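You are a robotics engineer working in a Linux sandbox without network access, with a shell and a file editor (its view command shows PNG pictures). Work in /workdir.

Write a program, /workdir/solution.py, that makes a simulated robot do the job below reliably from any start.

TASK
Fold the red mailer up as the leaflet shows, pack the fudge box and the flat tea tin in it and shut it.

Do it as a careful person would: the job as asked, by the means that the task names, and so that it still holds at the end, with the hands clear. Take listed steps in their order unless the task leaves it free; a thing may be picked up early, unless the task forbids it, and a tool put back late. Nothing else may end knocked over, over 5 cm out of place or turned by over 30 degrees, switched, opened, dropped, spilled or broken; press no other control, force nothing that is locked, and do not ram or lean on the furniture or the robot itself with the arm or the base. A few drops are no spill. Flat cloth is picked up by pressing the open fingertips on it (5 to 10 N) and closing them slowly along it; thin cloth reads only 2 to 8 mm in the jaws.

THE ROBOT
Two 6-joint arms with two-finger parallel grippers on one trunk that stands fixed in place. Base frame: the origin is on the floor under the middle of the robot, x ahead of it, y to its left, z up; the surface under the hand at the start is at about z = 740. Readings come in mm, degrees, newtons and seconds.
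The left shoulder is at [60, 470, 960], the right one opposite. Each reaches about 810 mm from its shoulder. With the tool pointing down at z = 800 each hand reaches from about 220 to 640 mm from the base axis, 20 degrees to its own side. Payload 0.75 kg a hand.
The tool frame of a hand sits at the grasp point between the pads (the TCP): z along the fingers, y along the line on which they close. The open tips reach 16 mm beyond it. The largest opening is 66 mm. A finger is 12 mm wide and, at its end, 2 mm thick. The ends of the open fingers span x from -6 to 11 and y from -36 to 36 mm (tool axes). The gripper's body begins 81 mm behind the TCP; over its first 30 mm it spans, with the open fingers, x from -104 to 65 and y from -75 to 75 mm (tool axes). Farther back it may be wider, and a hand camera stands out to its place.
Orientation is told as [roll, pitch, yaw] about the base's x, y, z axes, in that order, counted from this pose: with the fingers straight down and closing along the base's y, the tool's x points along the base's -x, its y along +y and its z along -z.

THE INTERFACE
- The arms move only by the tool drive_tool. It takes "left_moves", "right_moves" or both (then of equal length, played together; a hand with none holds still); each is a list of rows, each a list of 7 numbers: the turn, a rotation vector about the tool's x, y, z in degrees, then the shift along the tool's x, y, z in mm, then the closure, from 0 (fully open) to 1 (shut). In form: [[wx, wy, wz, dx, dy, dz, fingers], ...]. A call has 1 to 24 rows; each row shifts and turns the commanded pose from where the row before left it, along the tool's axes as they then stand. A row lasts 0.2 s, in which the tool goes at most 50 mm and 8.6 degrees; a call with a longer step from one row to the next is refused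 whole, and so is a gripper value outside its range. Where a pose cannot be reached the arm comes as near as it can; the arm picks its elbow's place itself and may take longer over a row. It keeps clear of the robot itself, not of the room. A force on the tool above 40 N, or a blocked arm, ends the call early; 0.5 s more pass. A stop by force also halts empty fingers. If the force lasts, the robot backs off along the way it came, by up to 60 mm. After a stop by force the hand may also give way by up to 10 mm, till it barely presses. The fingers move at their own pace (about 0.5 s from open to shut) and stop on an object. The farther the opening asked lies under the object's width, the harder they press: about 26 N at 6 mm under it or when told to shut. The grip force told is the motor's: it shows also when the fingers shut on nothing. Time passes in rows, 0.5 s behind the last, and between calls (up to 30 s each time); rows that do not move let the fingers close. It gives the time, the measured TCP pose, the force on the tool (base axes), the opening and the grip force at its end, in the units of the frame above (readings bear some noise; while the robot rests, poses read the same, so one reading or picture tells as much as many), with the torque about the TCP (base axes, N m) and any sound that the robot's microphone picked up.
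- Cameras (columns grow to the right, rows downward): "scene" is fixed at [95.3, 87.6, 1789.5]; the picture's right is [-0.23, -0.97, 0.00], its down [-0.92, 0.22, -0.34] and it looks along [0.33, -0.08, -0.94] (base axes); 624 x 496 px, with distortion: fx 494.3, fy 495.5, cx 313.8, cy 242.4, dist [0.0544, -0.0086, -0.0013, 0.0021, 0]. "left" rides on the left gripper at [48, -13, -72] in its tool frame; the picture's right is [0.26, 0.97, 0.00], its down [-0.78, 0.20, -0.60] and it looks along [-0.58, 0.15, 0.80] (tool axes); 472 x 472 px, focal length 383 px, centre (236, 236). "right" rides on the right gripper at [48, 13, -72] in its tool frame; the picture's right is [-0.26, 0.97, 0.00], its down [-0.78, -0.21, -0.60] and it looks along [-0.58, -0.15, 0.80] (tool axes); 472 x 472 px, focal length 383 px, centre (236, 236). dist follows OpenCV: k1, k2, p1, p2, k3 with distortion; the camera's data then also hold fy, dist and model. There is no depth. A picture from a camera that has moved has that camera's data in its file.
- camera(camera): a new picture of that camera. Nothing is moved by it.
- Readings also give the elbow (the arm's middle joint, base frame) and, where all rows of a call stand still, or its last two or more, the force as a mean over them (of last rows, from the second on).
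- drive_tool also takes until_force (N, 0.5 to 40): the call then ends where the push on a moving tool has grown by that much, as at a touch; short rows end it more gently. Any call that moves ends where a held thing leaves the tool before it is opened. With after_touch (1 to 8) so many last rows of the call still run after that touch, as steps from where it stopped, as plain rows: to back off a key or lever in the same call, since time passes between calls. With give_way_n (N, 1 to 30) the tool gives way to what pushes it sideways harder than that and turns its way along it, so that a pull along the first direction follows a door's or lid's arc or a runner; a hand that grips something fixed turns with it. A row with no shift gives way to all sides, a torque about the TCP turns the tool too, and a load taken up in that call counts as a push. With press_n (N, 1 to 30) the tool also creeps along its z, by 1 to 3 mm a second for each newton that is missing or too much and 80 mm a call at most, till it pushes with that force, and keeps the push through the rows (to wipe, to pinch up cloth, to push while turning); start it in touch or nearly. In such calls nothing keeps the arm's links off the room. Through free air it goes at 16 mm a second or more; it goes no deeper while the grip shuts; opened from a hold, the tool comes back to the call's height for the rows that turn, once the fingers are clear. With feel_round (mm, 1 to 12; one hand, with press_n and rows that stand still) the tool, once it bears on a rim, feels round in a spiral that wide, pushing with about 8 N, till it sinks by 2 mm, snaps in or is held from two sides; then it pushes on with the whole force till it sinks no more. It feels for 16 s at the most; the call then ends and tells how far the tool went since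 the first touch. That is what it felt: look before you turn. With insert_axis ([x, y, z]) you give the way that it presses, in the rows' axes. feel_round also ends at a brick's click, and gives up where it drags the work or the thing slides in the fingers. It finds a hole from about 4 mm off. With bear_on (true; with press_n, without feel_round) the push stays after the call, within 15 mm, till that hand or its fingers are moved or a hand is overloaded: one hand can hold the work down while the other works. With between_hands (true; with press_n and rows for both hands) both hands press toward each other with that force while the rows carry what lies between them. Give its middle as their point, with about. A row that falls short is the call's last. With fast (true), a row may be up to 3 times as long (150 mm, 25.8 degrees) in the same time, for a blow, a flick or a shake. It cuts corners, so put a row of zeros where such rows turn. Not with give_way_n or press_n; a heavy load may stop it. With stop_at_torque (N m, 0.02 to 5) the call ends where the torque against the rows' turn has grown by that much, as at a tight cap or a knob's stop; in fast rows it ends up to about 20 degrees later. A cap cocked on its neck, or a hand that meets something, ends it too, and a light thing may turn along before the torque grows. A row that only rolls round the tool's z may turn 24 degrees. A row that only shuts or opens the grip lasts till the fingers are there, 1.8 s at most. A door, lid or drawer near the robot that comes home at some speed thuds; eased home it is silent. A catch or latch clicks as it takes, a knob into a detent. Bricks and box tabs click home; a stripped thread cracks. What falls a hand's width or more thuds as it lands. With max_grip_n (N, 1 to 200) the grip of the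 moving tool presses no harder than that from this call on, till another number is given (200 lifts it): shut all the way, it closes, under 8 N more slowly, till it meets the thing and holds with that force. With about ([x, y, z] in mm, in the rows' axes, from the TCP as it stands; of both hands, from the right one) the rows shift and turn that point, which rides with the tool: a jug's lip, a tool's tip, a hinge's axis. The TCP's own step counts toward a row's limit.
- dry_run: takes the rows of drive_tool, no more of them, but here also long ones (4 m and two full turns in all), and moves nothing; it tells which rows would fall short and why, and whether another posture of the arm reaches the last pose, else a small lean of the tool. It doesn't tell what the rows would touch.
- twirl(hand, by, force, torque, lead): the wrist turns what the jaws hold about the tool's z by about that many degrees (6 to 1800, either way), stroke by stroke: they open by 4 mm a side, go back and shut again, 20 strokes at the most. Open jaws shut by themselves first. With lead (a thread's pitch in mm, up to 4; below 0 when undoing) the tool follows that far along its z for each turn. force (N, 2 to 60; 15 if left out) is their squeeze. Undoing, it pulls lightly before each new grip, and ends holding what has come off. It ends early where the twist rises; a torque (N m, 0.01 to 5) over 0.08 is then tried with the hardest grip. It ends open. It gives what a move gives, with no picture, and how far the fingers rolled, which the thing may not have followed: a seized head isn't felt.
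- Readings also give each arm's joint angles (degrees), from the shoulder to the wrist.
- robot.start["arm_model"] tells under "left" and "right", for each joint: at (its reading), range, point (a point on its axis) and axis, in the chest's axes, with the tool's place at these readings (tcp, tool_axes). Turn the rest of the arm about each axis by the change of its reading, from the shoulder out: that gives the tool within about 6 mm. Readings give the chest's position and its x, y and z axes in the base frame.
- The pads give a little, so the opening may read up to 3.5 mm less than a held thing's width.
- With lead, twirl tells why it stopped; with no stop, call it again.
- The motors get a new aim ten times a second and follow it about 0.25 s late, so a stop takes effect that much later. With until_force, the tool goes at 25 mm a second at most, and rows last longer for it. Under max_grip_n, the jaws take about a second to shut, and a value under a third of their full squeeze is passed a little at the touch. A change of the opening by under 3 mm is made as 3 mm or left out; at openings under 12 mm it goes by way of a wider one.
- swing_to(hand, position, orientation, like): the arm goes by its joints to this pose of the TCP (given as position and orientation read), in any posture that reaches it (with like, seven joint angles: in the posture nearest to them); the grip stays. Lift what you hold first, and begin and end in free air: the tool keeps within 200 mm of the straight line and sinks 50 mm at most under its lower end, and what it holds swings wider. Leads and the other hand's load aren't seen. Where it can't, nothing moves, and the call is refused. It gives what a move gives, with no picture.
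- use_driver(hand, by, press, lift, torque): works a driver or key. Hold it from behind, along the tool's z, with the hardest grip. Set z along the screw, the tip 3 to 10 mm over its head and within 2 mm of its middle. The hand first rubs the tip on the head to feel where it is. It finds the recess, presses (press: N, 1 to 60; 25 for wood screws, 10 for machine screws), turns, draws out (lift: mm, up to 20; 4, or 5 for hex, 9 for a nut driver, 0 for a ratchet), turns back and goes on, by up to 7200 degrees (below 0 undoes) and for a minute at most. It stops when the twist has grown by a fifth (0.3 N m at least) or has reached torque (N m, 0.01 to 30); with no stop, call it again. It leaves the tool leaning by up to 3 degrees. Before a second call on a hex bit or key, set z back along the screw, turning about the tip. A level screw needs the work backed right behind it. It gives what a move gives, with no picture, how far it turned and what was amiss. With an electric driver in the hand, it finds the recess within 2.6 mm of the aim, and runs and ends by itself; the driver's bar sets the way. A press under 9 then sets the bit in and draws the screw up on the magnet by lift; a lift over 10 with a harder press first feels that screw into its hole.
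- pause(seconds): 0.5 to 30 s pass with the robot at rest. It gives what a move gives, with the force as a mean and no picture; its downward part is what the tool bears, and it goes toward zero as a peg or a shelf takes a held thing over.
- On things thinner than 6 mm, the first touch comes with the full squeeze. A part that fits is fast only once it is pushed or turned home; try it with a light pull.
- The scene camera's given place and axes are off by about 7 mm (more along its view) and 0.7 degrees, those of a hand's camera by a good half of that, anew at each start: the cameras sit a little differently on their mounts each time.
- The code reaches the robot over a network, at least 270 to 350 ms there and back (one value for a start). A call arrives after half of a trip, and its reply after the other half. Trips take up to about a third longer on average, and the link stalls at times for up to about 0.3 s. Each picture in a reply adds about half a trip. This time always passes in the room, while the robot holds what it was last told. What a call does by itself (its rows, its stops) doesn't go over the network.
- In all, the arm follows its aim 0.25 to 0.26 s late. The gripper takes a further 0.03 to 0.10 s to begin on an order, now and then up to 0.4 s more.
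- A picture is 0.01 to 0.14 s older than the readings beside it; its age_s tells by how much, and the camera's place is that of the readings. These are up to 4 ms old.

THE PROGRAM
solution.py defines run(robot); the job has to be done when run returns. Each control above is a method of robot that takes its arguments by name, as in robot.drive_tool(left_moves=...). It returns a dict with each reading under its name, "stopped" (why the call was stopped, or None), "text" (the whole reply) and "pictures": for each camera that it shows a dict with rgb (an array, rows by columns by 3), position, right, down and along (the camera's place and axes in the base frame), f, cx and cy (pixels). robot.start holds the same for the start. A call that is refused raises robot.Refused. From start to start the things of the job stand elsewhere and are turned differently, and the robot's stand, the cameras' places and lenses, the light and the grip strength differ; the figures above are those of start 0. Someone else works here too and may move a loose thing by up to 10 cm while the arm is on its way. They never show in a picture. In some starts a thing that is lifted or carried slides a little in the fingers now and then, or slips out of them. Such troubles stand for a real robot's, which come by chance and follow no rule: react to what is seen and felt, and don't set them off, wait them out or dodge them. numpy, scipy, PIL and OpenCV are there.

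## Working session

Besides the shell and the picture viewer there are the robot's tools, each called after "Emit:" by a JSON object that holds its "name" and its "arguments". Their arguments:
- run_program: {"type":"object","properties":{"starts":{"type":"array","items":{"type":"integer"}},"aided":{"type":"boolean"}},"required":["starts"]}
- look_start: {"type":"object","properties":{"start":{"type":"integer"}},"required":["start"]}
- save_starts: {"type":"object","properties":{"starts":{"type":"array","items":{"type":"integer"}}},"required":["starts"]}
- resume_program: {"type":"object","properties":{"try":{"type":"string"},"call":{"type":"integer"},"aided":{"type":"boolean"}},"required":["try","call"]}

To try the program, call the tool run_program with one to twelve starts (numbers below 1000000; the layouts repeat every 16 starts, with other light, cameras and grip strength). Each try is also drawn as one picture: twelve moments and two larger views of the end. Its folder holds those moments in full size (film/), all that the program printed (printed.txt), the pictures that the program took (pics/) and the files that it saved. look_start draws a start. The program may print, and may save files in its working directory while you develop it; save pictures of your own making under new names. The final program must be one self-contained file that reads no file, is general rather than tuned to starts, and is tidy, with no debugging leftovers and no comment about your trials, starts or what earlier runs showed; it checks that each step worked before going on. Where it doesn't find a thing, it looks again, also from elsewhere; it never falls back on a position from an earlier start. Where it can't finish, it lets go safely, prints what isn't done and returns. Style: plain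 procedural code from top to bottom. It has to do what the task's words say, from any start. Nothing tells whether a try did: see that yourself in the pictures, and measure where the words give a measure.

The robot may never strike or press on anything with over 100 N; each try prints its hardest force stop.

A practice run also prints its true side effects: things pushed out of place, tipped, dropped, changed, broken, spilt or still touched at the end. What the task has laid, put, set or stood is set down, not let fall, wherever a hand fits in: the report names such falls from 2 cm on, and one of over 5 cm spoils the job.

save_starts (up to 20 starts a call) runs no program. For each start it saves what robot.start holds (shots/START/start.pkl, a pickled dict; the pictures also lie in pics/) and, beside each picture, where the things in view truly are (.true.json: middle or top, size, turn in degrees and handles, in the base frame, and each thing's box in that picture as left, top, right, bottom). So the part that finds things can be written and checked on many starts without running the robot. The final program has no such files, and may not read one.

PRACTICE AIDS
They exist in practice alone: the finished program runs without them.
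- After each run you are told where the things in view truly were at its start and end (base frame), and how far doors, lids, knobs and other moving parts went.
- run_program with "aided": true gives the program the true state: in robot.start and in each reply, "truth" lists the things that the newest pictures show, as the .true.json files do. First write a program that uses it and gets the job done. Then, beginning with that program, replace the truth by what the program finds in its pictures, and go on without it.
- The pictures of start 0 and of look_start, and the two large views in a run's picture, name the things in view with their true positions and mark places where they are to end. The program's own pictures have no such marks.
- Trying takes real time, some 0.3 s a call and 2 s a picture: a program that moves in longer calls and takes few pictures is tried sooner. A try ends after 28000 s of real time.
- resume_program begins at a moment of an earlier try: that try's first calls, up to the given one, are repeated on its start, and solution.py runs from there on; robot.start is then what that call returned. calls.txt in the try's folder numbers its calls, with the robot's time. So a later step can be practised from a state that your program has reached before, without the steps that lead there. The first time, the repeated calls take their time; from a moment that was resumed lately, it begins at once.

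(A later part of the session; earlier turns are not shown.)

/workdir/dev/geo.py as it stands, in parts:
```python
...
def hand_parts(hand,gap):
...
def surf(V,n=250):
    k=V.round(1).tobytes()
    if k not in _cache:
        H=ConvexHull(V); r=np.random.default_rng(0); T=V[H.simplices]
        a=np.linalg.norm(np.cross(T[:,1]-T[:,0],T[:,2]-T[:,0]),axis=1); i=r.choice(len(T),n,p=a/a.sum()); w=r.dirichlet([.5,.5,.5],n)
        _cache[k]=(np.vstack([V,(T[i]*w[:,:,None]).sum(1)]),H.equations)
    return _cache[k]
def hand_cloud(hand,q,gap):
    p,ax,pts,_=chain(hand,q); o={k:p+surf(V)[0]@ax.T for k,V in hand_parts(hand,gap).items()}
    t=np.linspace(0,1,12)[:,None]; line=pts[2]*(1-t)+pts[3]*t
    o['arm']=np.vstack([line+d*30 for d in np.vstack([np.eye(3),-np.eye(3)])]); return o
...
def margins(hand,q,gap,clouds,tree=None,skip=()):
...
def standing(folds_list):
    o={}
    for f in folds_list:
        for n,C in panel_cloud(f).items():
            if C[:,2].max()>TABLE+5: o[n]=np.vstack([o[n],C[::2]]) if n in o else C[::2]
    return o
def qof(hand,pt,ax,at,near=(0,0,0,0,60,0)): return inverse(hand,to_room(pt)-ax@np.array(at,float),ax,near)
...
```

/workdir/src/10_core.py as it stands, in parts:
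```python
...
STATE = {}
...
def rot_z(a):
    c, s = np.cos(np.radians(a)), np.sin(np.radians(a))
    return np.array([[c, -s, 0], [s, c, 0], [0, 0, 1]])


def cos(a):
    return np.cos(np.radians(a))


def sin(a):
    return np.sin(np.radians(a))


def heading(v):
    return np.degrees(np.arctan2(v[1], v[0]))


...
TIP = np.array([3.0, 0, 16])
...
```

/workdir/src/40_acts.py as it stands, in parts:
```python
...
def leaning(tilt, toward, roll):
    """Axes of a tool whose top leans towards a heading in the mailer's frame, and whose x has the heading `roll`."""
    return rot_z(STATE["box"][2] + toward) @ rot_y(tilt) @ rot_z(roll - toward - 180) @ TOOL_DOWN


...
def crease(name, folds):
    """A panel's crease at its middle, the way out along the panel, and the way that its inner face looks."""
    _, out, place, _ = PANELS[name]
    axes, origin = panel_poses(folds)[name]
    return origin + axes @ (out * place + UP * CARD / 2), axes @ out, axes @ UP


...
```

```bash
cd /workdir; cat src/40_acts.py src/50_walls.py; cat dev/harness.py dev/b.sh
```

```text
# ---------------------------------------------------------------- working on the mailer

def along_box(v):
    return rot_z(STATE["box"][2]) @ np.array(v, float)


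def tool(fingers, x):
    """Tool axes from directions in the mailer's frame."""
    return frame(along_box(fingers), along_box(x))


def leaning(tilt, toward, roll):
    """Axes of a tool whose top leans towards a heading in the mailer's frame, and whose x has the heading `roll`."""
    return rot_z(STATE["box"][2] + toward) @ rot_y(tilt) @ rot_z(roll - toward - 180) @ TOOL_DOWN


def spot(point, axes, at=TIP, gap=None, push=(0, 0, 0)):
    """A station in the mailer's frame."""
    return station(to_room(point), axes, at, gap, along_box(push))


def shifted(goal, by=(0, 0, 0), back=0.0, **changes):
    """A station without its push, moved in the mailer's frame and drawn back along the fingers."""
    return dict(goal, **{"point": goal["point"] + along_box(by) - back * goal["axes"][:, 2], "push": np.zeros(3), **changes})


def here(hand):
    return station(true_point(hand), wanted_pose(hand)[1])


def tip_place(hand, at=TIP):
    return to_box(true_point(hand, at))


def bent(name, angle):
    """The folds with one panel at an angle; an inner wall shares its angle with the narrow wall top."""
    if name.endswith("inner"):
        return {**STATE["folds"], name: angle / 2, name.replace("inner", "top"): angle / 2}
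    return {**STATE["folds"], name: angle}


def crease(name, folds):
    """A panel's crease at its middle, the way out along the panel, and the way that its inner face looks."""
    _, out, place, _ = PANELS[name]
    axes, origin = panel_poses(folds)[name]
    return origin + axes @ (out * place + UP * CARD / 2), axes @ out, axes @ UP


def travel(robot, hand, goal, near=(0, 0, 0, 0, 60, 0)):
    """Takes a free hand to a station by its joints, with the wrist in the posture nearest to `near`."""
    q = inverse(hand, goal["point"] - goal["axes"] @ goal["at"], goal["axes"], near)
    if not within_limits(q):
        raise Failed(f"the {hand} arm cannot reach {np.round(goal['point'])}")
    if q[4] * STATE[hand]["want"][4] < 150:
        swing_to(robot, hand, q)
    return swing_joints(robot, {hand: [q]}, gap=goal["gap"])


def lowest_corner(axes):
    """The corner of the shut fingertips that touches a level surface first."""
    return TIP - np.sign(axes[2]) * [5, 1.5, 0] * np.minimum(1, np.abs(axes[2]) * 20)


def finger_tip(axes, side, gap):
    """The inner edge of the tip of that open finger which lies towards `side`."""
    return TIP + [0, np.sign(axes[:, 1] @ along_box(side)) * gap / 2, 0]


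def hold_down(robot, hand, place, axes, force=8.0, above=70.0):
    goal = spot([*place, CARD], axes, lowest_corner(axes), gap=0.0)
    travel(robot, hand, shifted(goal, above * UP))
    move(robot, {hand: [shifted(goal, 12 * UP)]}, step=15, rest=0)
    return move(robot, {hand: [goal, dict(goal, push=-force * UP)]}, step=4)


def lift_off(robot, hands, by=70.0):
    return move(robot, {hand: [shifted(here(hand), k * UP) for k in (0, 8, by)] for hand in hands}, step=15)


def shove(robot, places, goal):
    """Presses two fingertips on flat card and slides the mailer to a new place and turn."""
    box, axes = STATE["box"], {hand: frame([-0.1, -0.45 * SIDE[hand], -1], [-1, 0, 0]) for hand in SIDE}
    middle, change = np.append(np.mean(list(places.values()), axis=0), 0), wrap(goal[2] - box[2])
    routes = {hand: [] for hand in SIDE}
    for k in np.linspace(0, 1, int(abs(change) / 6) + 2):
        centre = (1 - k) * to_room(middle) + k * to_room(middle, goal)
        for hand in SIDE:
            point = centre + rot_z(box[2] + k * change) @ ([*places[hand], CARD] - middle)
            drag = 4 * unit(point - routes[hand][-1]["point"]) if routes[hand] else 0
            routes[hand].append(station(point, axes[hand], lowest_corner(axes[hand]), 0.0, drag - 6 * UP))
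    for hand in SIDE:
        travel(robot, hand, shifted(routes[hand][0], 80 * UP))
    move(robot, {hand: [shifted(routes[hand][0], 12 * UP)] for hand in SIDE}, step=15, rest=0)
    move(robot, {hand: [shifted(routes[hand][0]), routes[hand][0]] for hand in SIDE}, step=4)
    move(robot, routes, step=12)
    STATE["box"] = np.array(goal, float)
    lift_off(robot, SIDE, 80)


def prise_up(robot, hand, name, length, beside, x, top=80.0):
    """Butts an upright fingertip against the edge of a flat panel and lets friction take the panel up."""
    pivot, out, _ = crease(name, bent(name, 0))
    axes = tool(-UP - 0.14 * out, x)
    at = finger_tip(axes, out, 44)
    edge = (pivot + beside + out * length) * [1, 1, 0]
    travel(robot, hand, spot(edge + 6 * out + 70 * UP, axes, at, 44.0))
    move(robot, {hand: [spot(edge + 6 * out + 8 * UP, axes, at)]}, step=15, rest=0)
    move(robot, {hand: [spot(edge + 4 * out, axes, at, push=-2 * UP), spot(edge, axes, at, push=-8 * out - 2 * UP)]}, step=3)
    say("edge", hand, at)
    beside = beside + out * np.clip((tip_place(hand, at) - edge) @ out, -4, 1)
    route = []
    for angle in np.linspace(0, top, 12)[1:]:
        pivot, way, face = crease(name, bent(name, angle))
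        route.append(spot(pivot + beside + way * length - face, axes, at, push=-8 * cos(angle) * out - 5 * sin(angle) * UP))
    move(robot, {hand: route}, step=7, rest=0)
    say("top", hand, at)
    return move(robot, {hand: [spot(pivot + beside + way * (length + 16), axes, at)]}, step=6)


def fold_over(robot, hand, name, length, beside, x, top, force):
    """Takes a raised panel over its crease with the inner face of one finger, a little below its edge."""
    out = PANELS[name][1]
    route = []
    for angle in np.linspace(18, top, int(top / 9)):
        pivot, way, face = crease(name, bent(name, angle))
        gap = np.interp(angle, [40, 70, 110, 150], [44, 20, 20, 0])
        axes = tool(-UP - np.interp(angle, [60, 130], [0.14, 0.42]) * out, x)
        point = pivot + beside - face * CARD / 2 + (way * length - 12 * UP if angle < 90 else way * (length - 12))
        route.append(spot(point, axes, finger_tip(axes, out, gap), gap, face * force * angle / top))
    move(robot, {hand: [shifted(route[0], 8 * out + 60 * UP), shifted(route[0], 8 * out + 5 * UP)]}, step=12, rest=0)
    move(robot, {hand: route}, step=7)
    say("over", hand, route[-1]["at"])
    return route


# ---------------------------------------------------------------- front and back wall

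# For wall angles of 0, 30, 60, 90, 120, 140 and 160: the ear's angle, and the fingers' slant within the ear's plane.
WALL_ANGLES = [0, 30, 60, 90, 120, 140, 160]
EAR_GRIPS = {"front": ([45, 40, 25, 0, -12, -24, -34], [0, 15, 32, 45, 45, 42, 37], -1, [0, 0, 0, 90, 50, -50]),
             "back": ([45, 40, 25, 0, -20, -30, -35], [0, 15, 28, 30, 30, 28, 24], 1, [0, 0, 0, -110, -50, 150])}


def ear_grip(wall, angle, ear=None, gap=None, down=0.0):
    """The right hand on a wall's right ear, close to the ear's crease."""
    ears, slants, flip, _ = EAR_GRIPS[wall]
    slant, name = np.interp(angle, WALL_ANGLES, slants), f"right {wall} ear"
    folds = {wall: angle, name: np.interp(angle, WALL_ANGLES, ears) if ear is None else ear}
    (pivot, up, _), out = crease(wall, folds), crease(name, folds)[1]
    axes = tool(-out * cos(slant) - up * sin(slant), flip * (out * sin(slant) - up * cos(slant)))
    return spot(pivot + [85, 0, 0] + 42 * up + 9 * out, axes, gap=gap, push=-down * UP)


def raise_wall(robot, wall, top=157.0):
    name = f"right {wall} ear"
    hold_down(robot, "left", [-25, -4], leaning(22, 182, 0), 14)
    say("hold", "left")
    prise_up(robot, "right", name, 46.8, 65 * PANELS[wall][1], [0, -1, 0], 95)
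    seen(robot, **{name: 45})
    say("free", "right")
    grip = ear_grip(wall, 0, STATE["folds"][name], 24.0)
    lift_off(robot, ["right"], 50)
    travel(robot, "right", shifted(grip, 50 * UP, 55), EAR_GRIPS[wall][3])
    move(robot, {"right": [shifted(grip, back=55)]}, step=12, rest=0)
    move(robot, {"right": [grip]}, step=6)
    say("around", "right")
    move(robot, {"right": [dict(grip, gap=0.0)]}, step=2, rest=3)
    say("grip", "right")
    move(robot, {"right": [ear_grip(wall, a, down=a / 12) for a in np.linspace(6, 60, 10)]}, step=5)
    STATE["folds"].update({wall: 60, name: 25})
    say("60", "right")
    move(robot, {"left": [shifted(here("left"), by) for by in ([0, 0, 0], [0, 0, 10], [-25, 0, 80], [-170, 0, 130])]}, step=20)
    for a0, a1 in ((60, 90), (90, 125), (125, top)):
        move(robot, {"right": [ear_grip(wall, a, down=5) for a in np.linspace(a0, a1, 6)[1:]]}, step=5)
        STATE["folds"].update({wall: a1, name: np.interp(a1, WALL_ANGLES, EAR_GRIPS[wall][0])})
        say(f"{a1}", "right")
    goal = ear_grip(wall, top, down=5)
    for _ in range(5):
        above = true_point("right")[2] - goal["point"][2]
        if above < 0.7:
            break
        goal["push"] = goal["push"] - min(above, 3) * UP
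        move(robot, {"right": [goal]})
        say("press", "right")
    move(robot, {"right": [ear_grip(wall, a, down=2) for a in np.linspace(top, 88, 9)[1:]]}, step=6)
    STATE["folds"].update({wall: 88, name: 0})
    say("back", "right")
    grip = ear_grip(wall, 88, gap=24.0)
    move(robot, {"right": [grip, shifted(grip, back=70)]}, step=8)
    say("free", "right")
    move(robot, {"right": [shifted(grip, [40, 0, 70], 70)]}, step=15)


import pickle, os, traceback
np.set_printoptions(linewidth=220, suppress=True, precision=1)
DEV = dict(n=0, truth=None, log=[], parts={})
SHORT = {'front wall':'F','back wall':'B','lid':'LID','tuck flap':'TUCK'}
for _s in ('left','right'):
    for _a,_b in (('front ear','fe'),('back ear','be'),('outer wall','out'),('wall top','top'),('inner wall','in'),('lid wing','wing')): SHORT[_s+' '+_a]=_s[0].upper()+_b
class Spy:
    def __init__(s, r): s.r=r; s.start=r.start; s.Refused=r.Refused; DEV['truth']=r.start.get('truth')
    def __getattr__(s, name):
        def call(**k):
            r=getattr(s.r,name)(**k); DEV['n']+=1
            if r.get('truth') is not None: DEV['truth']=r['truth']
            if r.get('stopped'): print('   !!',DEV['n'],r['stopped'][:150])
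            odd={a:b for a,b in r.items() if not a.startswith(('left','right','chest')) and a not in('stopped','text','clock','truth','pictures','taken')}
            odd.pop('stops so far',0); odd={a:b for a,b in odd.items() if not a.startswith('stopped')}
            if odd: print('   ##',DEV['n'],odd)
            return r
        return call
def angles():
    t=DEV['truth'] or []; o={SHORT[a['name'][11:]]:a['now'] for a in t if 'now' in a}
    DEV['parts'].update(o)
    m=[(a['centre'],a['yaw'],a['tilt']) for a in t if a['name']=='red mailer']
    return ' '.join(f'{k}={v:.0f}' for k,v in sorted(o.items()) if abs(v)>=2)+(' box %.0f %.0f %.0f yaw %.0f tilt %.0f'%(*m[0][0],m[0][1],m[0][2]) if m else '')
def say(tag='',hands=(),at=TIP):
    s=''
    for h in ([hands] if isinstance(hands,str) else hands):
        p,ax=wanted_pose(h); s+=f' {h[0]}:{to_box(true_point(h,at))} e{(true_point(h,at)-p-ax@at)@rot_z(STATE["box"][2])} F{np.round(force_on(h)@rot_z(STATE["box"][2]))}'
    print(f'[{DEV["n"]}] {tag}{s} | {angles()}'); pickle.dump((STATE,DEV['n'],DEV['truth'],DEV['parts']),open(f'{DEV["n"]}.ck','wb'))
def snap(robot,cam,name):
    p=look(robot,cam); cv2.imwrite(f'{name}.png',p['rgb'][...,::-1]); pickle.dump((p,DEV['truth'],{k:v for k,v in STATE.items()}),open(name+'.pic','wb')); return p
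def checkpoint(name):
    print('CHECKPOINT',name,'call',DEV['n'],'clock',STATE['reply'].get('clock')); pickle.dump((STATE,DEV['n'],DEV['truth'],DEV['parts']),open(name+'.ck','wb'))
def restore(path):
    s,DEV['n'],DEV['truth'],*p=pickle.load(open('/workdir/runs/'+path+'.ck','rb')); STATE.update(s); DEV['parts'].update(*p)
def run(robot):
    try: main(Spy(robot))
    except Exception: print(traceback.format_exc()[-900:])
def bx(v): return rot_z(STATE['box'][2])@np.array(v,float)
def stn(p,ax,**k):
    if 'push' in k: k['push']=bx(k['push'])
    return station(to_room(p),ax,**k)
def goto(robot,h,p,ax,gap=0.0,at=TIP):
    swing_joints(robot,{h:[inverse(h,to_room(p)-ax@at,ax,STATE[h]['want'])]},gap=gap)
def hyst(robot,h):
    q0=STATE[h]['want'].copy(); out=[]
    for w in [1,.6,.2,-.2,-.5,-.8,-1.1,-1.4,-1.8,-1.2,-.6,0,.5,.8,1.1,1.4,1.8,-1,1,-1]:
        STATE[h]['way']=np.full(6,float(w)); send(robot,{h:[(*aim_for(h),1.0)]*2}); print(w,np.round((true_joints(h)-q0)/FRICTION,1))
    STATE[h]['way']=-np.ones(6)
PIV={'front wall':(0,-51.5),'back wall':(0,51.5),'left outer wall':(-88,0),'right outer wall':(88,0)}
def tbox():
    t=DEV['truth']; m=[a for a in t if a['name']=='red mailer']
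    if not m: return None
    A=[(0,0)];B=[m[0]['centre'][:2]]
    for a in t:
        if a['name'][11:] in PIV: A.append(PIV[a['name'][11:]]); B.append(a['pivot'][:2])
    A=np.array(A,float);B=np.array(B,float)
    return fit(lambda b:(A@rot_z(b[2])[:2,:2].T+b[:2]-B).ravel(),[*m[0]['centre'][:2],m[0]['yaw']],[5,5,.5],[1],3)
def track():
    b=tbox()
    if b is None: return
    if 'gauge' not in STATE: STATE['gauge']=STATE['box']-b
    STATE['box']=b+STATE['gauge']
LONG={'F':'front','B':'back','LID':'lid','TUCK':'tuck'}
for _s in ('left','right'):
    for _a,_b in (('front ear','fe'),('back ear','be'),('outer','out'),('top','top'),('inner','in'),('wing','wing')): LONG[_s[0].upper()+_b]=_s+' '+_a
def seen(robot,**k):
    """truth stands in for vision; k = expected (for dry runs)"""
    angles(); track(); STATE['folds'].update({LONG[a]:b for a,b in DEV['parts'].items()})

def tpos(h,at=TIP):
    b=tbox()
    return to_box(true_point(h,at),b+STATE['gauge']) if b is not None else None
def stepwise(robot,routes,tag='',**k):
    for i in range(max(map(len,routes.values()))):
        move(robot,{h:[r[i]] for h,r in routes.items()},rest=0,**k)
        s=''
        for h in SIDE:
            at=routes[h][i]['at'] if h in routes else TIP; p,ax=wanted_pose(h)
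            s+=f' {h[0]}:{tpos(h,at)} e{(true_point(h,at)-p-ax@at)@rot_z(STATE["box"][2])} F{np.round(force_on(h)@rot_z(STATE["box"][2]))}'
        print(f'{tag}{i}{s} | {angles()}')
#!/bin/bash
cd /workdir; cat src/*.py dev/harness.py "$@" > solution.py; python3 -m py_compile solution.py && echo built
```

```bash
cd /workdir; cat dev/geo.py dev/dry.py dev/e14.py dev/e15.py; cat runs/021_start13/printed.txt | tail -30; ls runs/021_start13
```

```text
"""offline geometry checks"""
import glob
exec(''.join(open(f).read() for f in sorted(glob.glob('/workdir/src/*.py'))))
np.set_printoptions(linewidth=220, suppress=True, precision=1)
from scipy.spatial import ConvexHull, cKDTree
def boxpts(x,y,z): return np.array([[a,b,c] for a in x for b in y for c in z],float)
def hand_parts(hand,gap):
    P={}
    for s in (1,-1):
        g=gap/2
        P['f+' if s>0 else 'f-']=np.array([[x,s*(g+y),z] for x,y,z in [(-2,0,16),(8,0,16),(-2,1.5,16),(8,1.5,16),(-24,4,-50),(30,4,-50),(-24,26,-50),(28,26,-50),(-24,4,-81),(20,4,-81),(-24,28,-81),(20,28,-81)]])
    P['rail']=boxpts((-25,15),(-75,75),(-81,-111)); P['motor']=boxpts((-30,30),(-37,37),(-111,-200))
    P['d405']=boxpts((-104,-65),(-25,25),(-85,-140)); P['mount']=boxpts((-70,-25),(-15,15),(-120,-145))
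    c=-13*SIDE[hand]; P['cam']=boxpts((38,65),(c-14,c+14),(-72,-105))
    return P
_cache={}
def surf(V,n=250):
    k=V.round(1).tobytes()
    if k not in _cache:
        H=ConvexHull(V); r=np.random.default_rng(0); T=V[H.simplices]
        a=np.linalg.norm(np.cross(T[:,1]-T[:,0],T[:,2]-T[:,0]),axis=1); i=r.choice(len(T),n,p=a/a.sum()); w=r.dirichlet([.5,.5,.5],n)
        _cache[k]=(np.vstack([V,(T[i]*w[:,:,None]).sum(1)]),H.equations)
    return _cache[k]
def hand_cloud(hand,q,gap):
    p,ax,pts,_=chain(hand,q); o={k:p+surf(V)[0]@ax.T for k,V in hand_parts(hand,gap).items()}
    t=np.linspace(0,1,12)[:,None]; line=pts[2]*(1-t)+pts[3]*t
    o['arm']=np.vstack([line+d*30 for d in np.vstack([np.eye(3),-np.eye(3)])]); return o
def panel_cloud(folds):
    o={}
    for n,(ax,org) in panel_poses(folds).items():
        V=PANELS[n][3]; lo,hi=V.min(0),V.max(0); g=np.array([[x,y,1.5] for x in np.arange(lo[0],hi[0],4) for y in np.arange(lo[1],hi[1],4)])
        g=g[[cv2.pointPolygonTest(V[:,:2].astype(np.float32),(float(a),float(b)),False)>=0 for a,b,_ in g]]
        e=np.vstack([a+(b-a)*np.linspace(0,1,15)[:,None] for a,b in zip(V,np.roll(V,1,0))])
        o[n]=to_room(np.vstack([g,e])@ax.T+org)
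    return o
def check(tag,poses,folds=None,near=3):
    """poses: hand -> (point in box frame, axes (room), at, gap)"""
    out=tag; cl={}
    for h,(pt,ax,at,gap) in poses.items():
        p=to_room(pt)-ax@np.array(at,float); q=inverse(h,p,ax,STATE.get(h,{}).get('want',np.array([40,20,90,0,60,0])))
        if q is None: out+=f' {h} UNREACH'; continue
        STATE.setdefault(h,{})['want']=q; cl[h]=hand_cloud(h,q,gap)
        low=min((v[:,2].min()-TABLE,k) for k,v in cl[h].items() if k[0]!='f')
        A=np.vstack(list(cl[h].values())); plat=np.maximum(A[:,0]-PLAT[0],A[:,2]-PLAT[1]).min()
        out+=f' | {h[0]} q{q.round(0)}{"" if within_limits(q) else " LIMIT"} low {low[0]:.0f}({low[1]}) plat {plat:.0f} xmax {A[:,0].max():.0f}'
        if folds is not None:
            for n,C in panel_cloud(folds).items():
                L=(C-p)@ax
                for k,V in hand_parts(h,gap).items():
                    E=surf(V)[1]; d=(L@E[:,:3].T+E[:,3]).max(1).min()-1.5
                    if d<(near if k[0]!='f' else -1.5): out+=f' [{k}~{n} {d:.0f}]'
    if len(cl)==2:
        d=min((cKDTree(a).query(b)[0].min(),ka,kb) for ka,a in cl['left'].items() for kb,b in cl['right'].items()); out+=f' || hands {d[0]:.0f} {d[1]}/{d[2]}'
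    print(out)
PLAT=(190,833)
def bx(v): return rot_z(STATE['box'][2])@np.array(v,float)
def tilted(tilt,toward,roll):
    """tool whose top leans by tilt toward box heading `toward`; x (small camera side) toward box heading roll"""
    f=-np.array([sin(tilt)*cos(toward),sin(tilt)*sin(toward),cos(tilt)]); k=np.cross([0,0,-1],f)
    R=turn(unit(k)*tilt) if tilt else np.eye(3)
    return f,R@[cos(roll),sin(roll),0]
def margins(hand,q,gap,clouds,tree=None,skip=()):
    p,ax=forward(hand,q); cl=hand_cloud(hand,q,gap); A=np.vstack(list(cl.values()))
    m={'table':min(v[:,2].min() for k,v in cl.items() if k[0]!='f')-TABLE-3,'plat':np.maximum(A[:,0]-PLAT[0],A[:,2]-PLAT[1]).min(),
       'leaf':(600+0.2*(A[:,2]-TABLE)-A[:,0]).min(),'lim':2*min((q-LIMITS[:,0]).min(),(LIMITS[:,1]-q).min()),'sing':2*(abs(q[4])-8),'reach':1.5*(q[2]-35)}
    if tree is not None: m['hands']=tree.query(A)[0].min()-5
    for n,C in clouds.items():
        L=(C-p)@ax
        for k,V in hand_parts(hand,gap).items():
            if k[0]=='f' and n in skip: continue
            E=surf(V)[1]; d=(L@E[:,:3].T+E[:,3]).max(1).min()-1.5
            m[k+'~'+n]=d*2+8 if k[0]=='f' else d
    return m
def standing(folds_list):
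    o={}
    for f in folds_list:
        for n,C in panel_cloud(f).items():
            if C[:,2].max()>TABLE+5: o[n]=np.vstack([o[n],C[::2]]) if n in o else C[::2]
    return o
def qof(hand,pt,ax,at,near=(0,0,0,0,60,0)): return inverse(hand,to_room(pt)-ax@np.array(at,float),ax,near)
def best(hand,pts,others,folds_list,tilts=range(10,51,10),towards=range(0,360,20),rolls=range(0,360,30),gap=0,skip=(),show=4,cap=25):
    tree=cKDTree(np.vstack([v for h,pt,ax,at,g in others for v in hand_cloud(h,qof(h,pt,ax,at),g).values()])) if others else None
    cl=standing(folds_list); R=[]
    for t in tilts:
        for w in towards:
            for r in rolls:
                f,x=tilted(t,w,r); ax=tool(f,x); worst=(1e9,'')
                for pt in pts:
                    q=qof(hand,pt,ax,TIP)
                    if q is None: worst=(-99,'');break
                    m=margins(hand,q,gap,cl,tree,skip); worst=min(worst,min((v,k) for k,v in m.items()))
                    if worst[0]<-10: break
                if worst[0]>-10: R.append((min(worst[0],cap)-t*0.1,worst,t,w,r,q))
    R.sort(key=lambda a:-a[0])
    for a in R[:show]: print(f'  {a[1][0]:.0f} {a[1][1]} tilt {a[2]} toward {a[3]} roll {a[4]} q{a[5].round()}')
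def dp(hand,ways,others,tilts,towards,rolls,cap=20,near=(0,0,0,0,60,0),w=0.03):
    """ways: list of dict(p, folds, skip, ok(f), gap, at)"""
    tree=cKDTree(np.vstack([v for h,pt,ax,at,g in others for v in hand_cloud(h,qof(h,pt,ax,at),g).values()])) if others else None
    L=[]
    for W in ways:
        cl=standing([W['folds']]); C=[]
        for t in tilts:
            for a in towards:
                if 'ok' in W and not W['ok'](np.array([sin(t)*cos(a),sin(t)*sin(a),cos(t)])): continue
                for r in rolls:
                    q=qof(hand,W['p'],leaning(t,a,r),W.get('at',TIP),near)
                    if q is None or not within_limits(q,6) or abs(q[4])<16 or q[4]*near[4]<0: continue
                    v,k=min((v,k) for k,v in margins(hand,q,W.get('gap',0),cl,tree,W.get('skip',())).items())
                    if v>-10: C.append((v,k,t,a,r,q))
        L.append(C)
    pen=lambda C: np.array([max(cap-c[0],0)**2/10 for c in C]); cost=pen(L[0]); back=[]
    for A,B in zip(L,L[1:]):
        qa=np.array([c[5] for c in A]); qb=np.array([c[5] for c in B]); D=cost[:,None]+w*((qa[:,None,3:]-qb[None,:,3:])**2).sum(2)/30
        back.append(D.argmin(0)); cost=D.min(0)+pen(B)
    i=[cost.argmin()]
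    for b in back[::-1]: i.append(b[i[-1]])
    for W,C,j in zip(ways,L,i[::-1]): c=C[j]; print(f'  {W.get("tag")}: {c[0]:.0f} {c[1]} lean {c[2:5]} q{c[5].round()}')
"""python3 dev/dry.py exp.py : runs main() against an ideal robot and reports clearances"""
import sys
exec(open('/workdir/dev/geo.py').read()); exec(open('/workdir/dev/harness.py').read())
exec(open(sys.argv[1]).read())
_pc={}
def clouds():
    k=(tuple(sorted(STATE.get('folds',{}).items())),tuple(STATE['box']))
    if k not in _pc: _pc[k]=panel_cloud(STATE.get('folds',{}))
    return _pc[k]
WORST={}
def note(k,d):
    WORST[k]=min(WORST.get(k,1e9),d)
def row_check(qs,moving):
    cl={h:hand_cloud(h,q,g) for h,(q,g) in qs.items()}
    for h in moving:
        q,gap=qs[h]; p,ax=forward(h,q); A=np.vstack(list(cl[h].values()))
        for k,v in cl[h].items(): note(f'{h[0]}.{k[0] if k[0]=="f" else k}~table',v[:,2].min()-TABLE+(11 if k[0]=='f' else 0))
        note(f'{h[0]}~plat',np.maximum(A[:,0]-PLAT[0],A[:,2]-PLAT[1]).min()); note(f'{h[0]}~leaflet',(600+0.2*(A[:,2]-TABLE)-A[:,0]).min())
        note(f'{h[0]}~lim',min((q-LIMITS[:,0]).min(),(LIMITS[:,1]-q).min())+3); note(f'{h[0]}~sing',abs(q[4])-3); note(f'{h[0]}~reach',q[2]-25)
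        for n,C in clouds().items():
            if C[:,2].max()<TABLE+4: continue
            L=(C-p)@ax
            for k,V in hand_parts(h,gap).items():
                E=surf(V)[1]; note(f'{h[0]}.{k[0] if k[0]=="f" else k}~{n}',(L@E[:,:3].T+E[:,3]).max(1).min()-1.5+(10 if k[0]=='f' else 0))
    if np.linalg.norm(forward('left',qs['left'][0])[0]-forward('right',qs['right'][0])[0])<400:
        note('hands',cKDTree(np.vstack(list(cl['left'].values()))).query(np.vstack(list(cl['right'].values())))[0].min()-10)
def sync():
    r=STATE['reply']=dict(STATE['reply'],stopped=None)
    for h in SIDE:
        q=STATE[h]['want']-STATE[h]['offset']; p,ax=forward(h,q)
        r[h+'_position']=p; r[h+'_orientation']=Rotation.from_matrix(ax@TOOL_DOWN).as_euler('xyz',degrees=True); r[h+'_joint angles']=np.insert(q,2,0); r[h+'_grip_width']=max(STATE[h]['gap'],2.)
def follow(robot,paths,rest=1,**o):
    n=max(len(p) for p in paths.values()); DEV['n']+=n
    for i in range(n):
        for h,p in paths.items(): q,g,f=p[min(i,len(p)-1)]; STATE[h].update(want=q,gap=g,push=f)
        if i%2==0 or i==n-1: row_check({h:(STATE[h]['want'],STATE[h]['gap']) for h in SIDE},paths)
    sync(); return True
def swing_to(robot,hand,q):
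    follow(robot,{hand:[(x,STATE[hand]['gap'],np.zeros(3)) for x in joint_line(hand,STATE[hand]['want'],q)]}); WORST.pop(hand[0]+'~sing',0)
def say(tag='',hands=(),at=None):
    print(f'{tag:12s}',' '.join(f'{k}:{d-(10 if ".f~" in k else 0):.0f}' for k,d in WORST.items() if d<8),*[STATE[h]['want'].round() for h in ([hands] if isinstance(hands,str) else hands)] if '-q' in sys.argv else []); WORST.clear()
def nop(*a,**k): return True
track=snap=checkpoint=look=settle=nop
def seen(robot,**k): STATE['folds'].update({a.replace('_',' '):b for a,b in k.items()})
class Fake:
    def __getattr__(s,n): return lambda **k: STATE['reply']
main(Fake()); say('end')
def main(robot):
    restore('009_start13/cal'); STATE['folds']={}; seen(robot)
    raise_wall(robot,'front'); look(robot,'scene'); seen(robot); say('done front')
    raise_wall(robot,'back'); look(robot,'scene'); seen(robot); say('done back')
def g(E,gap=None):
    n='right front ear'; f={'front':85,n:E}; piv,out,face=crease(n,f); hp,up,_=crease('front',f)
    return spot(hp+[85,0,0]+up*32+out*32,leaning(14,25,E),gap=gap)
def sweep(robot,a,b):
    move(robot,{'right':[g(E) for E in np.linspace(a,b,int(abs(a-b)/8)+2)[1:]]},step=5,swing=7); say(f'to {b}','right')
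def free(robot,E,gap=50.):
    move(robot,{'right':[g(E,gap)]},step=5,rest=4); look(robot,'right'); say('open','right')
    return DEV['parts'].get('Rfe',E)
def main(robot):
    restore('021_start13/94'); seen(robot,front=85,back=85)
    hold_down(robot,'left',[-55,-15],leaning(24,205,0),14); say('hold','left')
    travel(robot,'right',shifted(g(5,24.),80*UP)); move(robot,{'right':[g(5,24.),g(5,0.)]},step=8,rest=3); say('grip','right')
    sweep(robot,5,-60); sweep(robot,-60,-45); E=free(robot,-40)
    move(robot,{'right':[g(E,0.)]},step=5,rest=3)
    sweep(robot,E,90); sweep(robot,90,60); E=free(robot,45)
    move(robot,{'right':[g(E,0.)]},step=5,rest=3)
    sweep(robot,E,10); sweep(robot,10,15); E=free(robot,30)
    move(robot,{'right':[g(E,0.)]},step=5,rest=3)
    sweep(robot,E,90); sweep(robot,90,60); E=free(robot,45)
[53] 60 r:[ 94.2 -76.6  35.6] e[ 1.1 -7.4 -4.2] F[ 1. -3. -1.] | F=47 Rfe=31 box 331 -4 741 yaw -79 tilt 0
[55] 90 r:[ 96.7 -53.1  41.8] e[ 2.7 -1.6 -1.7] F[ 0. -1. -0.] | F=86 Rfe=15 box 355 -15 742 yaw -93 tilt 0
[56] 125 r:[ 96.9 -30.2  34.7] e[ 3.2 -0.9 -2.5] F[ 3. -4.  7.] | F=124 box 358 -9 741 yaw -93 tilt 0
[57] 157.0 r:[ 92.1 -17.1  29.7] e[-0.5 -2.4  7.3] F[ 4. -7. 16.] | F=140 Lfe=-7 Rfe=-16 box 365 -2 741 yaw -94 tilt 0
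[58] press r:[ 92.1 -16.1  28.9] e[-0.5 -1.4  6.6] F[ 4. -7. 20.] | F=141 Lfe=-11 Rfe=-15 box 365 -2 741 yaw -95 tilt 0
[59] press r:[ 92.1 -15.9  28.8] e[-0.5 -1.2  6.4] F[ 3. -5. 22.] | F=142 Lfe=-13 Rfe=-15 box 365 -2 742 yaw -95 tilt 0
[60] press r:[ 92.4 -15.6  28.2] e[-0.2 -0.8  5.9] F[ 3. -4. 26.] | F=143 Lfe=-16 Rfe=-17 box 365 -2 742 yaw -95 tilt 0
[61] press r:[ 92.4 -15.3  28.1] e[-0.2 -0.6  5.8] F[ 3. -3. 28.] | F=144 Lfe=-18 Rfe=-18 box 365 -2 743 yaw -95 tilt 1
[62] press r:[ 92.5 -15.2  28. ] e[-0.1 -0.5  5.7] F[ 4. -4. 31.] | F=144 Lfe=-19 Rfe=-19 box 366 -2 743 yaw -95 tilt 1
[63] back r:[ 94.1 -53.7  46.4] e[ 0.1 -1.   2.9] F[-1.  1.  0.] | F=89 Lfe=-7 Rfe=5 Rout=3 Rtop=6 box 333 2 766 yaw -82 tilt 11
[64] free r:[146.  -53.2  93.3] e[ 1.8 -0.2  1.1] F[-1.  2. -0.] | F=85 Lfe=-7 Rfe=5 box 333 4 742 yaw -82 tilt 0
[66] done front | F=85 Lfe=-7 Rfe=5 box 333 4 742 yaw -82 tilt 0
[69] hold l:[-20.7  -4.6   4.6] e[-0.3 -1.  -0.3] F[ 0.  1. 21.] | F=85 Lfe=-7 Rfe=5 box 334 3 741 yaw -82 tilt 0
[72] edge r:[131.5  64.3   1.7] e[-0.3 -0.7  1.7] F[10. -5.  8.] | F=85 Lfe=-7 Rfe=5 box 334 3 741 yaw -82 tilt 0
[73] top r:[90.4 64.2 40. ] e[ 8.7 -1.1 -8.5] F[ 5. -4.  2.] | F=85 Lfe=-7 Rbe=84 Rfe=5 box 334 3 741 yaw -81 tilt 0
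[74] free r:[59.4 62.8 66.9] e[ 1.8 -0.5 -0.6] F[-1. -0. -2.] | F=85 Lfe=-7 Rbe=42 Rfe=5 box 334 3 741 yaw -81 tilt 0
[79] around r:[95.1 95.8 11.3] e[3.5 2.3 3.8] F[ 3. -3.  3.] | F=85 Lfe=-7 Rbe=42 box 334 3 741 yaw -81 tilt 0
[80] grip r:[90.7 94.2  7.6] e[-1.   0.7  0. ] F[ 3. -2.  3.] | F=85 Lfe=-7 Rbe=43 box 335 3 741 yaw -81 tilt 0
[81] 60 r:[97.5 68.3 33.8] e[ 4.3 -0.9 -6. ] F[ 1.  4. -1.] | B=48 F=85 Lfe=-7 Rbe=27 box 331 1 741 yaw -83 tilt 0
[83] 90 r:[95.3 48.4 40. ] e[ 1.3 -3.1 -3.5] F[ 2. -4.  8.] | B=85 F=84 Rfe=5 box 327 1 741 yaw -81 tilt 0
[84] 125 r:[94.2 27.4 35.9] e[ 0.9 -2.8 -2. ] F[-1.  2.  3.] | B=123 F=84 Rbe=-23 Rfe=5 box 327 1 742 yaw -81 tilt 0
[85] 157.0 r:[94.3 17.5 28.5] e[1.8 2.7 6. ] F[-1.  3.  5.] | B=143 F=84 Rbe=-28 Rfe=5 box 324 -1 742 yaw -78 tilt 0
[86] press r:[93.4 16.1 27.9] e[1.  1.3 5.3] F[-3.  4.  8.] | B=143 F=84 Rbe=-26 Rfe=5 box 319 -1 741 yaw -76 tilt 0
[87] press r:[93.7 15.5 27.5] e[1.3 0.7 5. ] F[-3.  5.  9.] | B=143 F=84 Rbe=-25 Rfe=5 box 318 -2 742 yaw -76 tilt 0
[88] press r:[93.8 15.  27.4] e[1.4 0.2 4.9] F[-3.  5. 12.] | B=144 F=84 Rbe=-26 Rfe=5 box 318 -2 742 yaw -76 tilt 0
[89] press r:[94.1 14.8 27.2] e[ 1.7 -0.   4.7] F[-4.  6. 12.] | B=144 F=84 Rbe=-26 Rfe=5 box 318 -2 742 yaw -76 tilt 1
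[90] press r:[94.2 14.7 26.5] e[ 1.7 -0.1  3.9] F[-5.  7. 16.] | B=145 F=84 Rbe=-26 Rfe=5 box 318 -2 743 yaw -76 tilt 1
[91] back r:[95.4 52.2 41.4] e[ 1.4 -0.5 -2.1] F[ 1. -2.  3.] | B=88 Lfe=-7 Rfe=5 Rout=3 box 331 4 752 yaw -80 tilt 5
[92] free r:[156.   51.7  78.3] e[ 1.3 -0.5 -0.1] F[-0.  3. -2.] | Lbe=-9 Lfe=-7 Rfe=5 box 332 4 741 yaw -80 tilt 0
[94] done back | Lbe=-9 Lfe=-7 Rfe=5 box 332 4 741 yaw -80 tilt 0
42.ck
45.ck
46.ck
47.ck
51.ck
52.ck
53.ck
55.ck
56.ck
57.ck
58.ck
59.ck
60.ck
61.ck
62.ck
63.ck
64.ck
66.ck
69.ck
72.ck
73.ck
74.ck
79.ck
80.ck
81.ck
83.ck
84.ck
85.ck
86.ck
87.ck
88.ck
89.ck
90.ck
91.ck
92.ck
94.ck
calls.txt
film
film.png
pics
printed.txt
solution.py
```

View /workdir/start0/pics/000_scene.png

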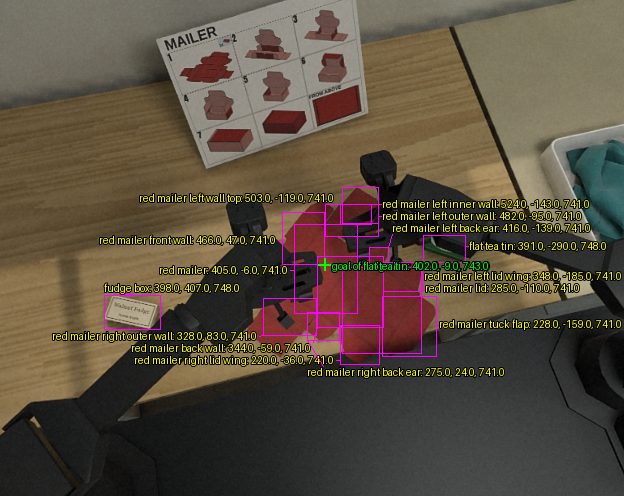

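```bash
cd /workdir; ls runs/021_start13/film runs/021_start13/pics | head -60; cat runs/022_start13/printed.txt | tail -20
```

```text
runs/021_start13/film:
00_84s.png
01_92s.png
02_100s.png
03_115s.png
04_131s.png
05_141s.png
06_158s.png
07_169s.png
08_189s.png
09_214s.png
10_226s.png
11_229s.png

runs/021_start13/pics:
053_scene.json
053_scene.png
088_scene.json
088_scene.png
122_scene.json
122_scene.png
[97] hold l:[-51.2 -16.3   4.4] e[-0.8 -2.6 -0.7] F[-3. -2. 21.] | B=84 F=84 Lbe=-9 Lfe=-7 Rbe=3 box 331 1 741 yaw -79 tilt 0
[100] grip r:[118.7 -52.3  30.1] e[ 1.8 -0.8 -3.5] F[-2.  2. -0.] | B=84 F=89 Lbe=-9 Lfe=-7 Rbe=3 Rfe=3 box 331 0 741 yaw -80 tilt 0
[101] to -60 r:[102.  -81.8  31.6] e[1.  0.1 0.6] F[ 5. -4.  6.] | B=84 F=92 Lbe=-9 Lfe=-7 Rfe=-62 box 331 0 741 yaw -80 tilt 0
[102] to -45 r:[109.1 -77.8  30.7] e[ 1.5 -0.9 -0.7] F[-6.  5. -6.] | B=84 F=90 Lbe=-9 Lfe=-7 Rfe=-46 box 331 0 741 yaw -80 tilt 0
[104] open r:[110.9 -76.1  32.5] e[ 1.4 -1.3  0.9] F[-1.  0. -2.] | B=84 F=84 Lbe=-9 Lfe=-7 Rbe=3 Rfe=-15 box 331 -1 741 yaw -80 tilt 0
[107] to 90 r:[ 87.  -27.4  34.1] e[ 2.  -4.9 -2.1] F[ 3. -5.  3.] | B=84 F=84 Lbe=-9 Lfe=-7 Rbe=3 Rfe=92 box 331 -1 741 yaw -80 tilt 0
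[108] to 60 r:[102.6 -29.2  32.5] e[ 1.6 -2.5 -3.3] F[-2.  1. -4.] | B=84 F=88 Lbe=-9 Lfe=-7 Rbe=3 Rfe=60 box 332 -1 741 yaw -80 tilt 0
[110] open r:[108.2 -31.5  35.8] e[0.6 0.2 0.5] F[-2.  3. -2.] | B=84 F=85 Lbe=-9 Lfe=-7 Rbe=3 Rfe=45 box 332 -1 741 yaw -80 tilt 0
[112] to 10 r:[119.9 -45.9  33.4] e[ 3.4  2.9 -0.5] F[3. 3. 1.] | B=84 F=91 Lbe=-9 Lfe=-6 Rbe=3 Rfe=11 box 332 -1 741 yaw -80 tilt 0
[113] to 15 r:[119.2 -43.2  33.5] e[ 3.3  2.8 -0.6] F[ 6. -3.  3.] | B=84 F=91 Lbe=-9 Lfe=-6 Rbe=3 Rfe=16 box 332 -1 741 yaw -80 tilt 0
[115] open r:[114.  -38.   33.2] e[ 1.3  0.4 -1.6] F[ 2. -3.  1.] | B=84 F=85 Lbe=-9 Lfe=-6 Rbe=3 Rfe=29 box 332 -1 741 yaw -80 tilt 0
[117] to 90 r:[ 86.8 -25.6  35.8] e[ 1.8 -3.2 -0.3] F[ 5. -7.  5.] | B=84 F=82 Lbe=-9 Lfe=-6 Rbe=3 Rfe=92 box 332 -1 741 yaw -80 tilt 0
[118] to 60 r:[104.6 -27.5  33.6] e[ 3.6 -0.8 -2.2] F[-2.  3. -3.] | B=84 F=85 Lbe=-9 Lfe=-6 Rbe=3 Rfe=60 box 332 -1 741 yaw -80 tilt 0
[120] open r:[108.9 -32.4  36.1] e[ 1.3 -0.6  0.8] F[-2.  3. -2.] | B=84 F=85 Lbe=-9 Lfe=-6 Rbe=3 Rfe=46 box 332 -1 741 yaw -80 tilt 0
```

View /workdir/runs/021_start13/film.png

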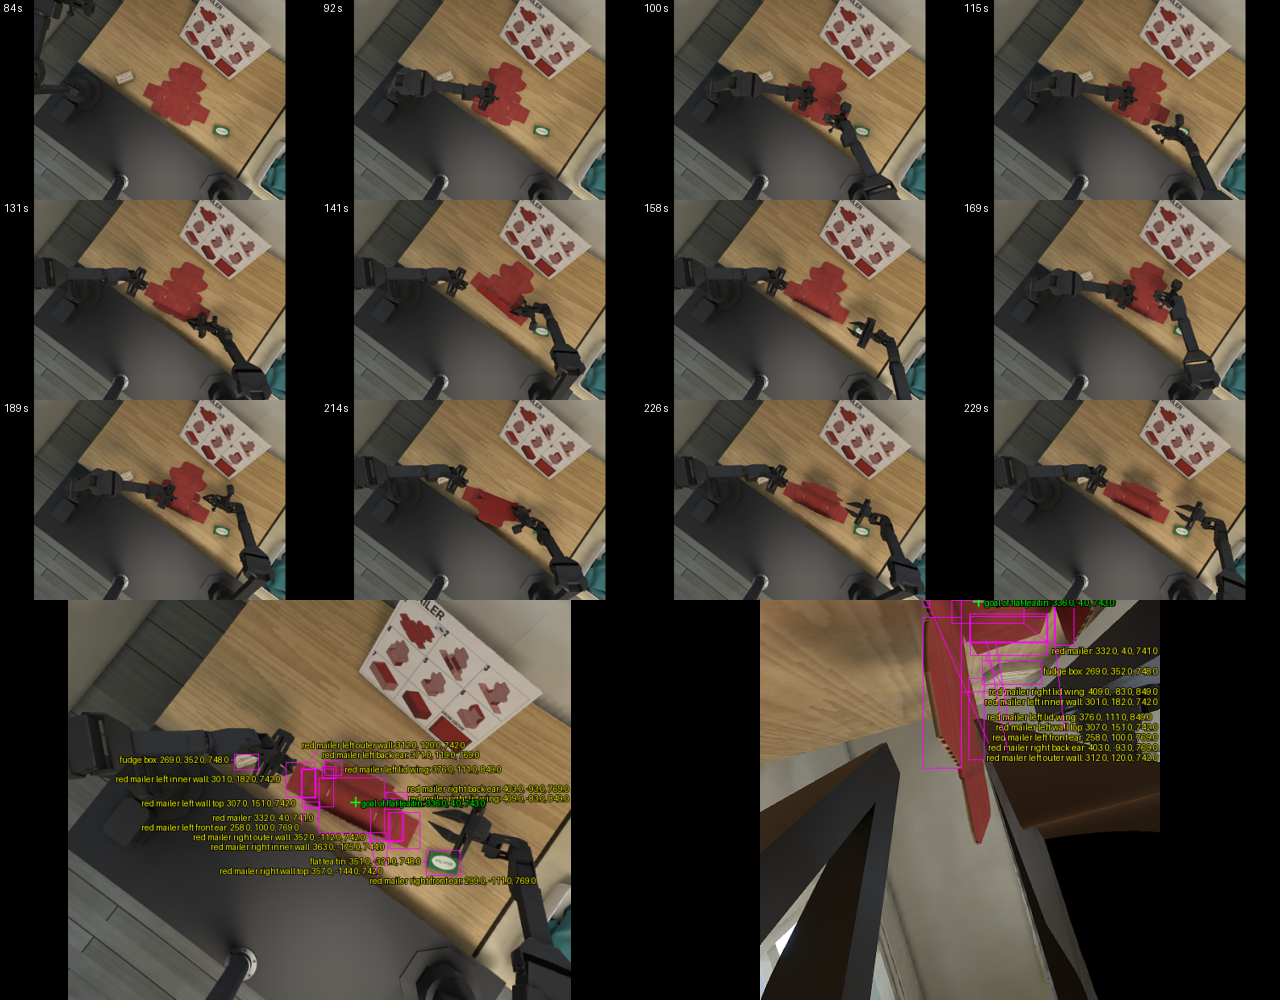

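```bash
cd /workdir; cat > dev/opt.py <<'EOF'
exec(open('/workdir/dev/geo.py').read())
from scipy.optimize import minimize
BOXES=[(350,10,-84),(370,-10,-96),(345,-10,-95)]
def prep(ways,holder):
    W=[]
    for b in BOXES:
        STATE['box']=np.array(b,float)
        tree=cKDTree(np.vstack([v for h,pt,lean,g in holder for v in hand_cloud(h,qof(h,pt,leaning(*lean),TIP),g).values()])) if holder else None
        W.append((b,tree,[standing([dict(w['folds'],**e) for e in w.get('extra',[{}])]) for w in ways]))
    return W
def ev(hand,w,lean,W,i,near):
    worst=(1e9,''); pen=0; qs=[]
    for b,tree,cl in W:
        STATE['box']=np.array(b,float); ax=leaning(*lean); q=qof(hand,w['p'],ax,w['at'](ax) if 'at' in w else TIP,near)
        if q is None: return 1e3,(-99,'reach'),np.array(near,float)
        m=margins(hand,q,w.get('gap',0),cl[i],tree,w.get('skip',())); worst=min(worst,min((v,k) for k,v in m.items())); qs.append(q)
        pen+=sum(max(w.get('cap',20)-v,0)**2/20 for k,v in m.items() if not k.startswith(('f+','f-')))+sum(max(10-v,0)**2/20 for k,v in m.items() if k.startswith(('f+','f-')))
    return pen/len(W)+(w['cost'](leaning(*lean)) if 'cost' in w else 0),worst,qs[0]
def vec(l): return np.array([l[0]*cos(l[1]),l[0]*sin(l[1]),l[2]],float)
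def unvec(v): return (np.hypot(v[0],v[1]),heading(v),v[2])
def tune(hand,ways,leans,holder,near=(0,0,0,0,60,0),smooth=0.004,rounds=3):
    W=prep(ways,holder); V=[vec(l) for l in leans]; Q=[None]*len(V)
    for i in range(len(V)): Q[i]=ev(hand,ways[i],unvec(V[i]),W,i,Q[i-1] if i else near)[2]
    for r in range(rounds):
        for i in range(len(V)):
            def f(v):
                c,_,q=ev(hand,ways[i],unvec(v),W,i,Q[i])
                return c+sum(smooth*(((v-V[j])*[1,1,.35])**2).sum()+smooth*.15*((q-Q[j])[3:]**2).sum() for j in (i-1,i+1) if 0<=j<len(V))
            V[i]=minimize(f,V[i],method='Nelder-Mead',options=dict(initial_simplex=V[i]+np.vstack([[0,0,0],np.diag([6,6,18])])/(1+r/2),maxfev=40)).x
            Q[i]=ev(hand,ways[i],unvec(V[i]),W,i,Q[i])[2]
    for i,w in enumerate(ways):
        c,worst,q=ev(hand,w,unvec(V[i]),W,i,Q[i]); print(' ',w['tag'],np.round(unvec(V[i])),f'cost {c:.1f} worst {worst[0]:.0f} {worst[1]}',q.round())
EOF
cat > /tmp/o1.py <<'EOF'
exec(open('/workdir/dev/opt.py').read())
import sys
def way(wall,E,other):
    n=f'right {wall} ear'; f={'front':85,'back':85,n:E,**other}; piv,out,face=crease(n,f); hp,up,_=crease(wall,f)
    def cost(ax):
        # how much the flank reaches past the tip at the ear's far edges
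        V=hand_parts('right',0); P=np.vstack([surf(V['f+'])[0],surf(V['f-'])[0]])-TIP; P=P@ax.T@rot_z(STATE['box'][2])
        r,h=P@out+36,P@up+14; ok=(r>0)&(r<47)&(h<52)
        return 0.05*max((P@face)[ok&(h>28)].max()-4,0)**2 if (ok&(h>28)).any() else 0
    return dict(tag=E,p=hp+[85,0,0]+up*14+out*36-face*5.5,folds=f,skip=(n,)+((wall,) if E>150 else ()),cost=cost,extra=[{},{'back':90}])
H=[('left',[-50,-10,3],(20,210,90),0)]
k=sys.argv[1]
if k=='a':
    print('back 1'); tune('right',[way('back',E,{}) for E in (-20,20,60,100)],[(50,40,0),(50,30,340),(50,20,320),(50,15,320)],H,near=(0,0,0,-90,40,60))
    print('back 2'); tune('right',[way('back',E,{}) for E in (35,80,130,172)],[(22,-58,60),(22,-58,70),(29,-72,90),(40,-72,90)],H)
else:
    print('front'); tune('right',[way('front',E,{'right back ear':98}) for E in (-20,20,60,100,140,172)],[(15,-30,-30),(15,-30,0),(15,-30,30),(15,-30,60),(20,0,80),(29,26,60)],H)
    print('front first'); tune('right',[way('front',E,{}) for E in (-20,20,60,100,140,172)],[(15,-30,20),(15,-30,20),(15,-30,30),(15,-30,60),(20,0,80),(29,26,60)],H)
EOF
time (python3 /tmp/o1.py a > /tmp/oa.txt & python3 /tmp/o1.py b > /tmp/ob.txt; wait); cat /tmp/oa.txt /tmp/ob.txt
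```

```text
back 1
  -20 [ 48.  39. 100.] cost 0.2 worst 19 lim [  28.   60.   61. -134.  -81.   -5.]
  20 [ 51.   6. 305.] cost 0.1 worst 19 rail~right wing [  28.   44.   98. -106.  -51.  109.]
  60 [ 50.  -1. 292.] cost 0.0 worst 20 table [ 32.  41. 107. -94. -44. 111.]
  100 [ 51. -11. 267.] cost 0.6 worst 17 d405~right wing [ 38.  39. 112. -76. -36. 119.]
back 2
  35 [ 24. -50.  89.] cost 19.5 worst 12 sing [  48.   33.  107.   -3.   16. -135.]
  80 [ 26. -58.  61.] cost 0.3 worst 18 rail~lid [ 54.  33. 107. -24.  17. -81.]
  130 [ 32. -69.  49.] cost 1.6 worst 14 plat [ 60.  36. 102. -51.  22. -41.]
  172 [ 44. -60.  81.] cost 22.3 worst 7 cam~right wing [  58.   39.  106. -113.   16.  -11.]
front
  -20 [ 11. -16.  -9.] cost 7.3 worst 12 plat [ 55.  28. 111.  10.  30. -41.]
  20 [16. -8. 29.] cost 2.3 worst 13 plat [ 49.  29. 111.  21.  29. -93.]
  60 [ 20. -14.  54.] cost 0.0 worst 20 rail~right wing [  48.   30.  109.   26.   26. -124.]
  100 [25. -6. 63.] cost 0.1 worst 20 rail~lid [  48.   33.  105.   37.   28. -142.]
  140 [29.  2. 63.] cost 0.0 worst 18 f+~front [  48.   35.  103.   48.   31. -150.]
  172 [35. 17. 66.] cost 1.6 worst 18 cam~right wing [  46.   38.  100.   54.   40. -157.]
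front first
  -20 [  5. -85.  68.] cost 9.3 worst 13 plat [  59.   31.  106.   -6.   40. -100.]
  20 [16. -4. 35.] cost 2.2 worst 16 plat [ 49.  29. 110.  21.  31. -99.]
  60 [ 20. -11.  55.] cost 0.0 worst 20 rail~right wing [  48.   31.  109.   27.   27. -125.]
  100 [25. -6. 63.] cost 0.1 worst 20 rail~lid [  48.   33.  105.   37.   28. -142.]
  140 [29.  2. 63.] cost 0.0 worst 18 f+~front [  48.   35.  103.   47.   31. -149.]
  172 [35. 16. 65.] cost 1.6 worst 19 rail~tuck [  46.   38.  100.   54.   40. -157.]
real	0m40.998s
user	1m9.124s
sys	0m0.331s
```

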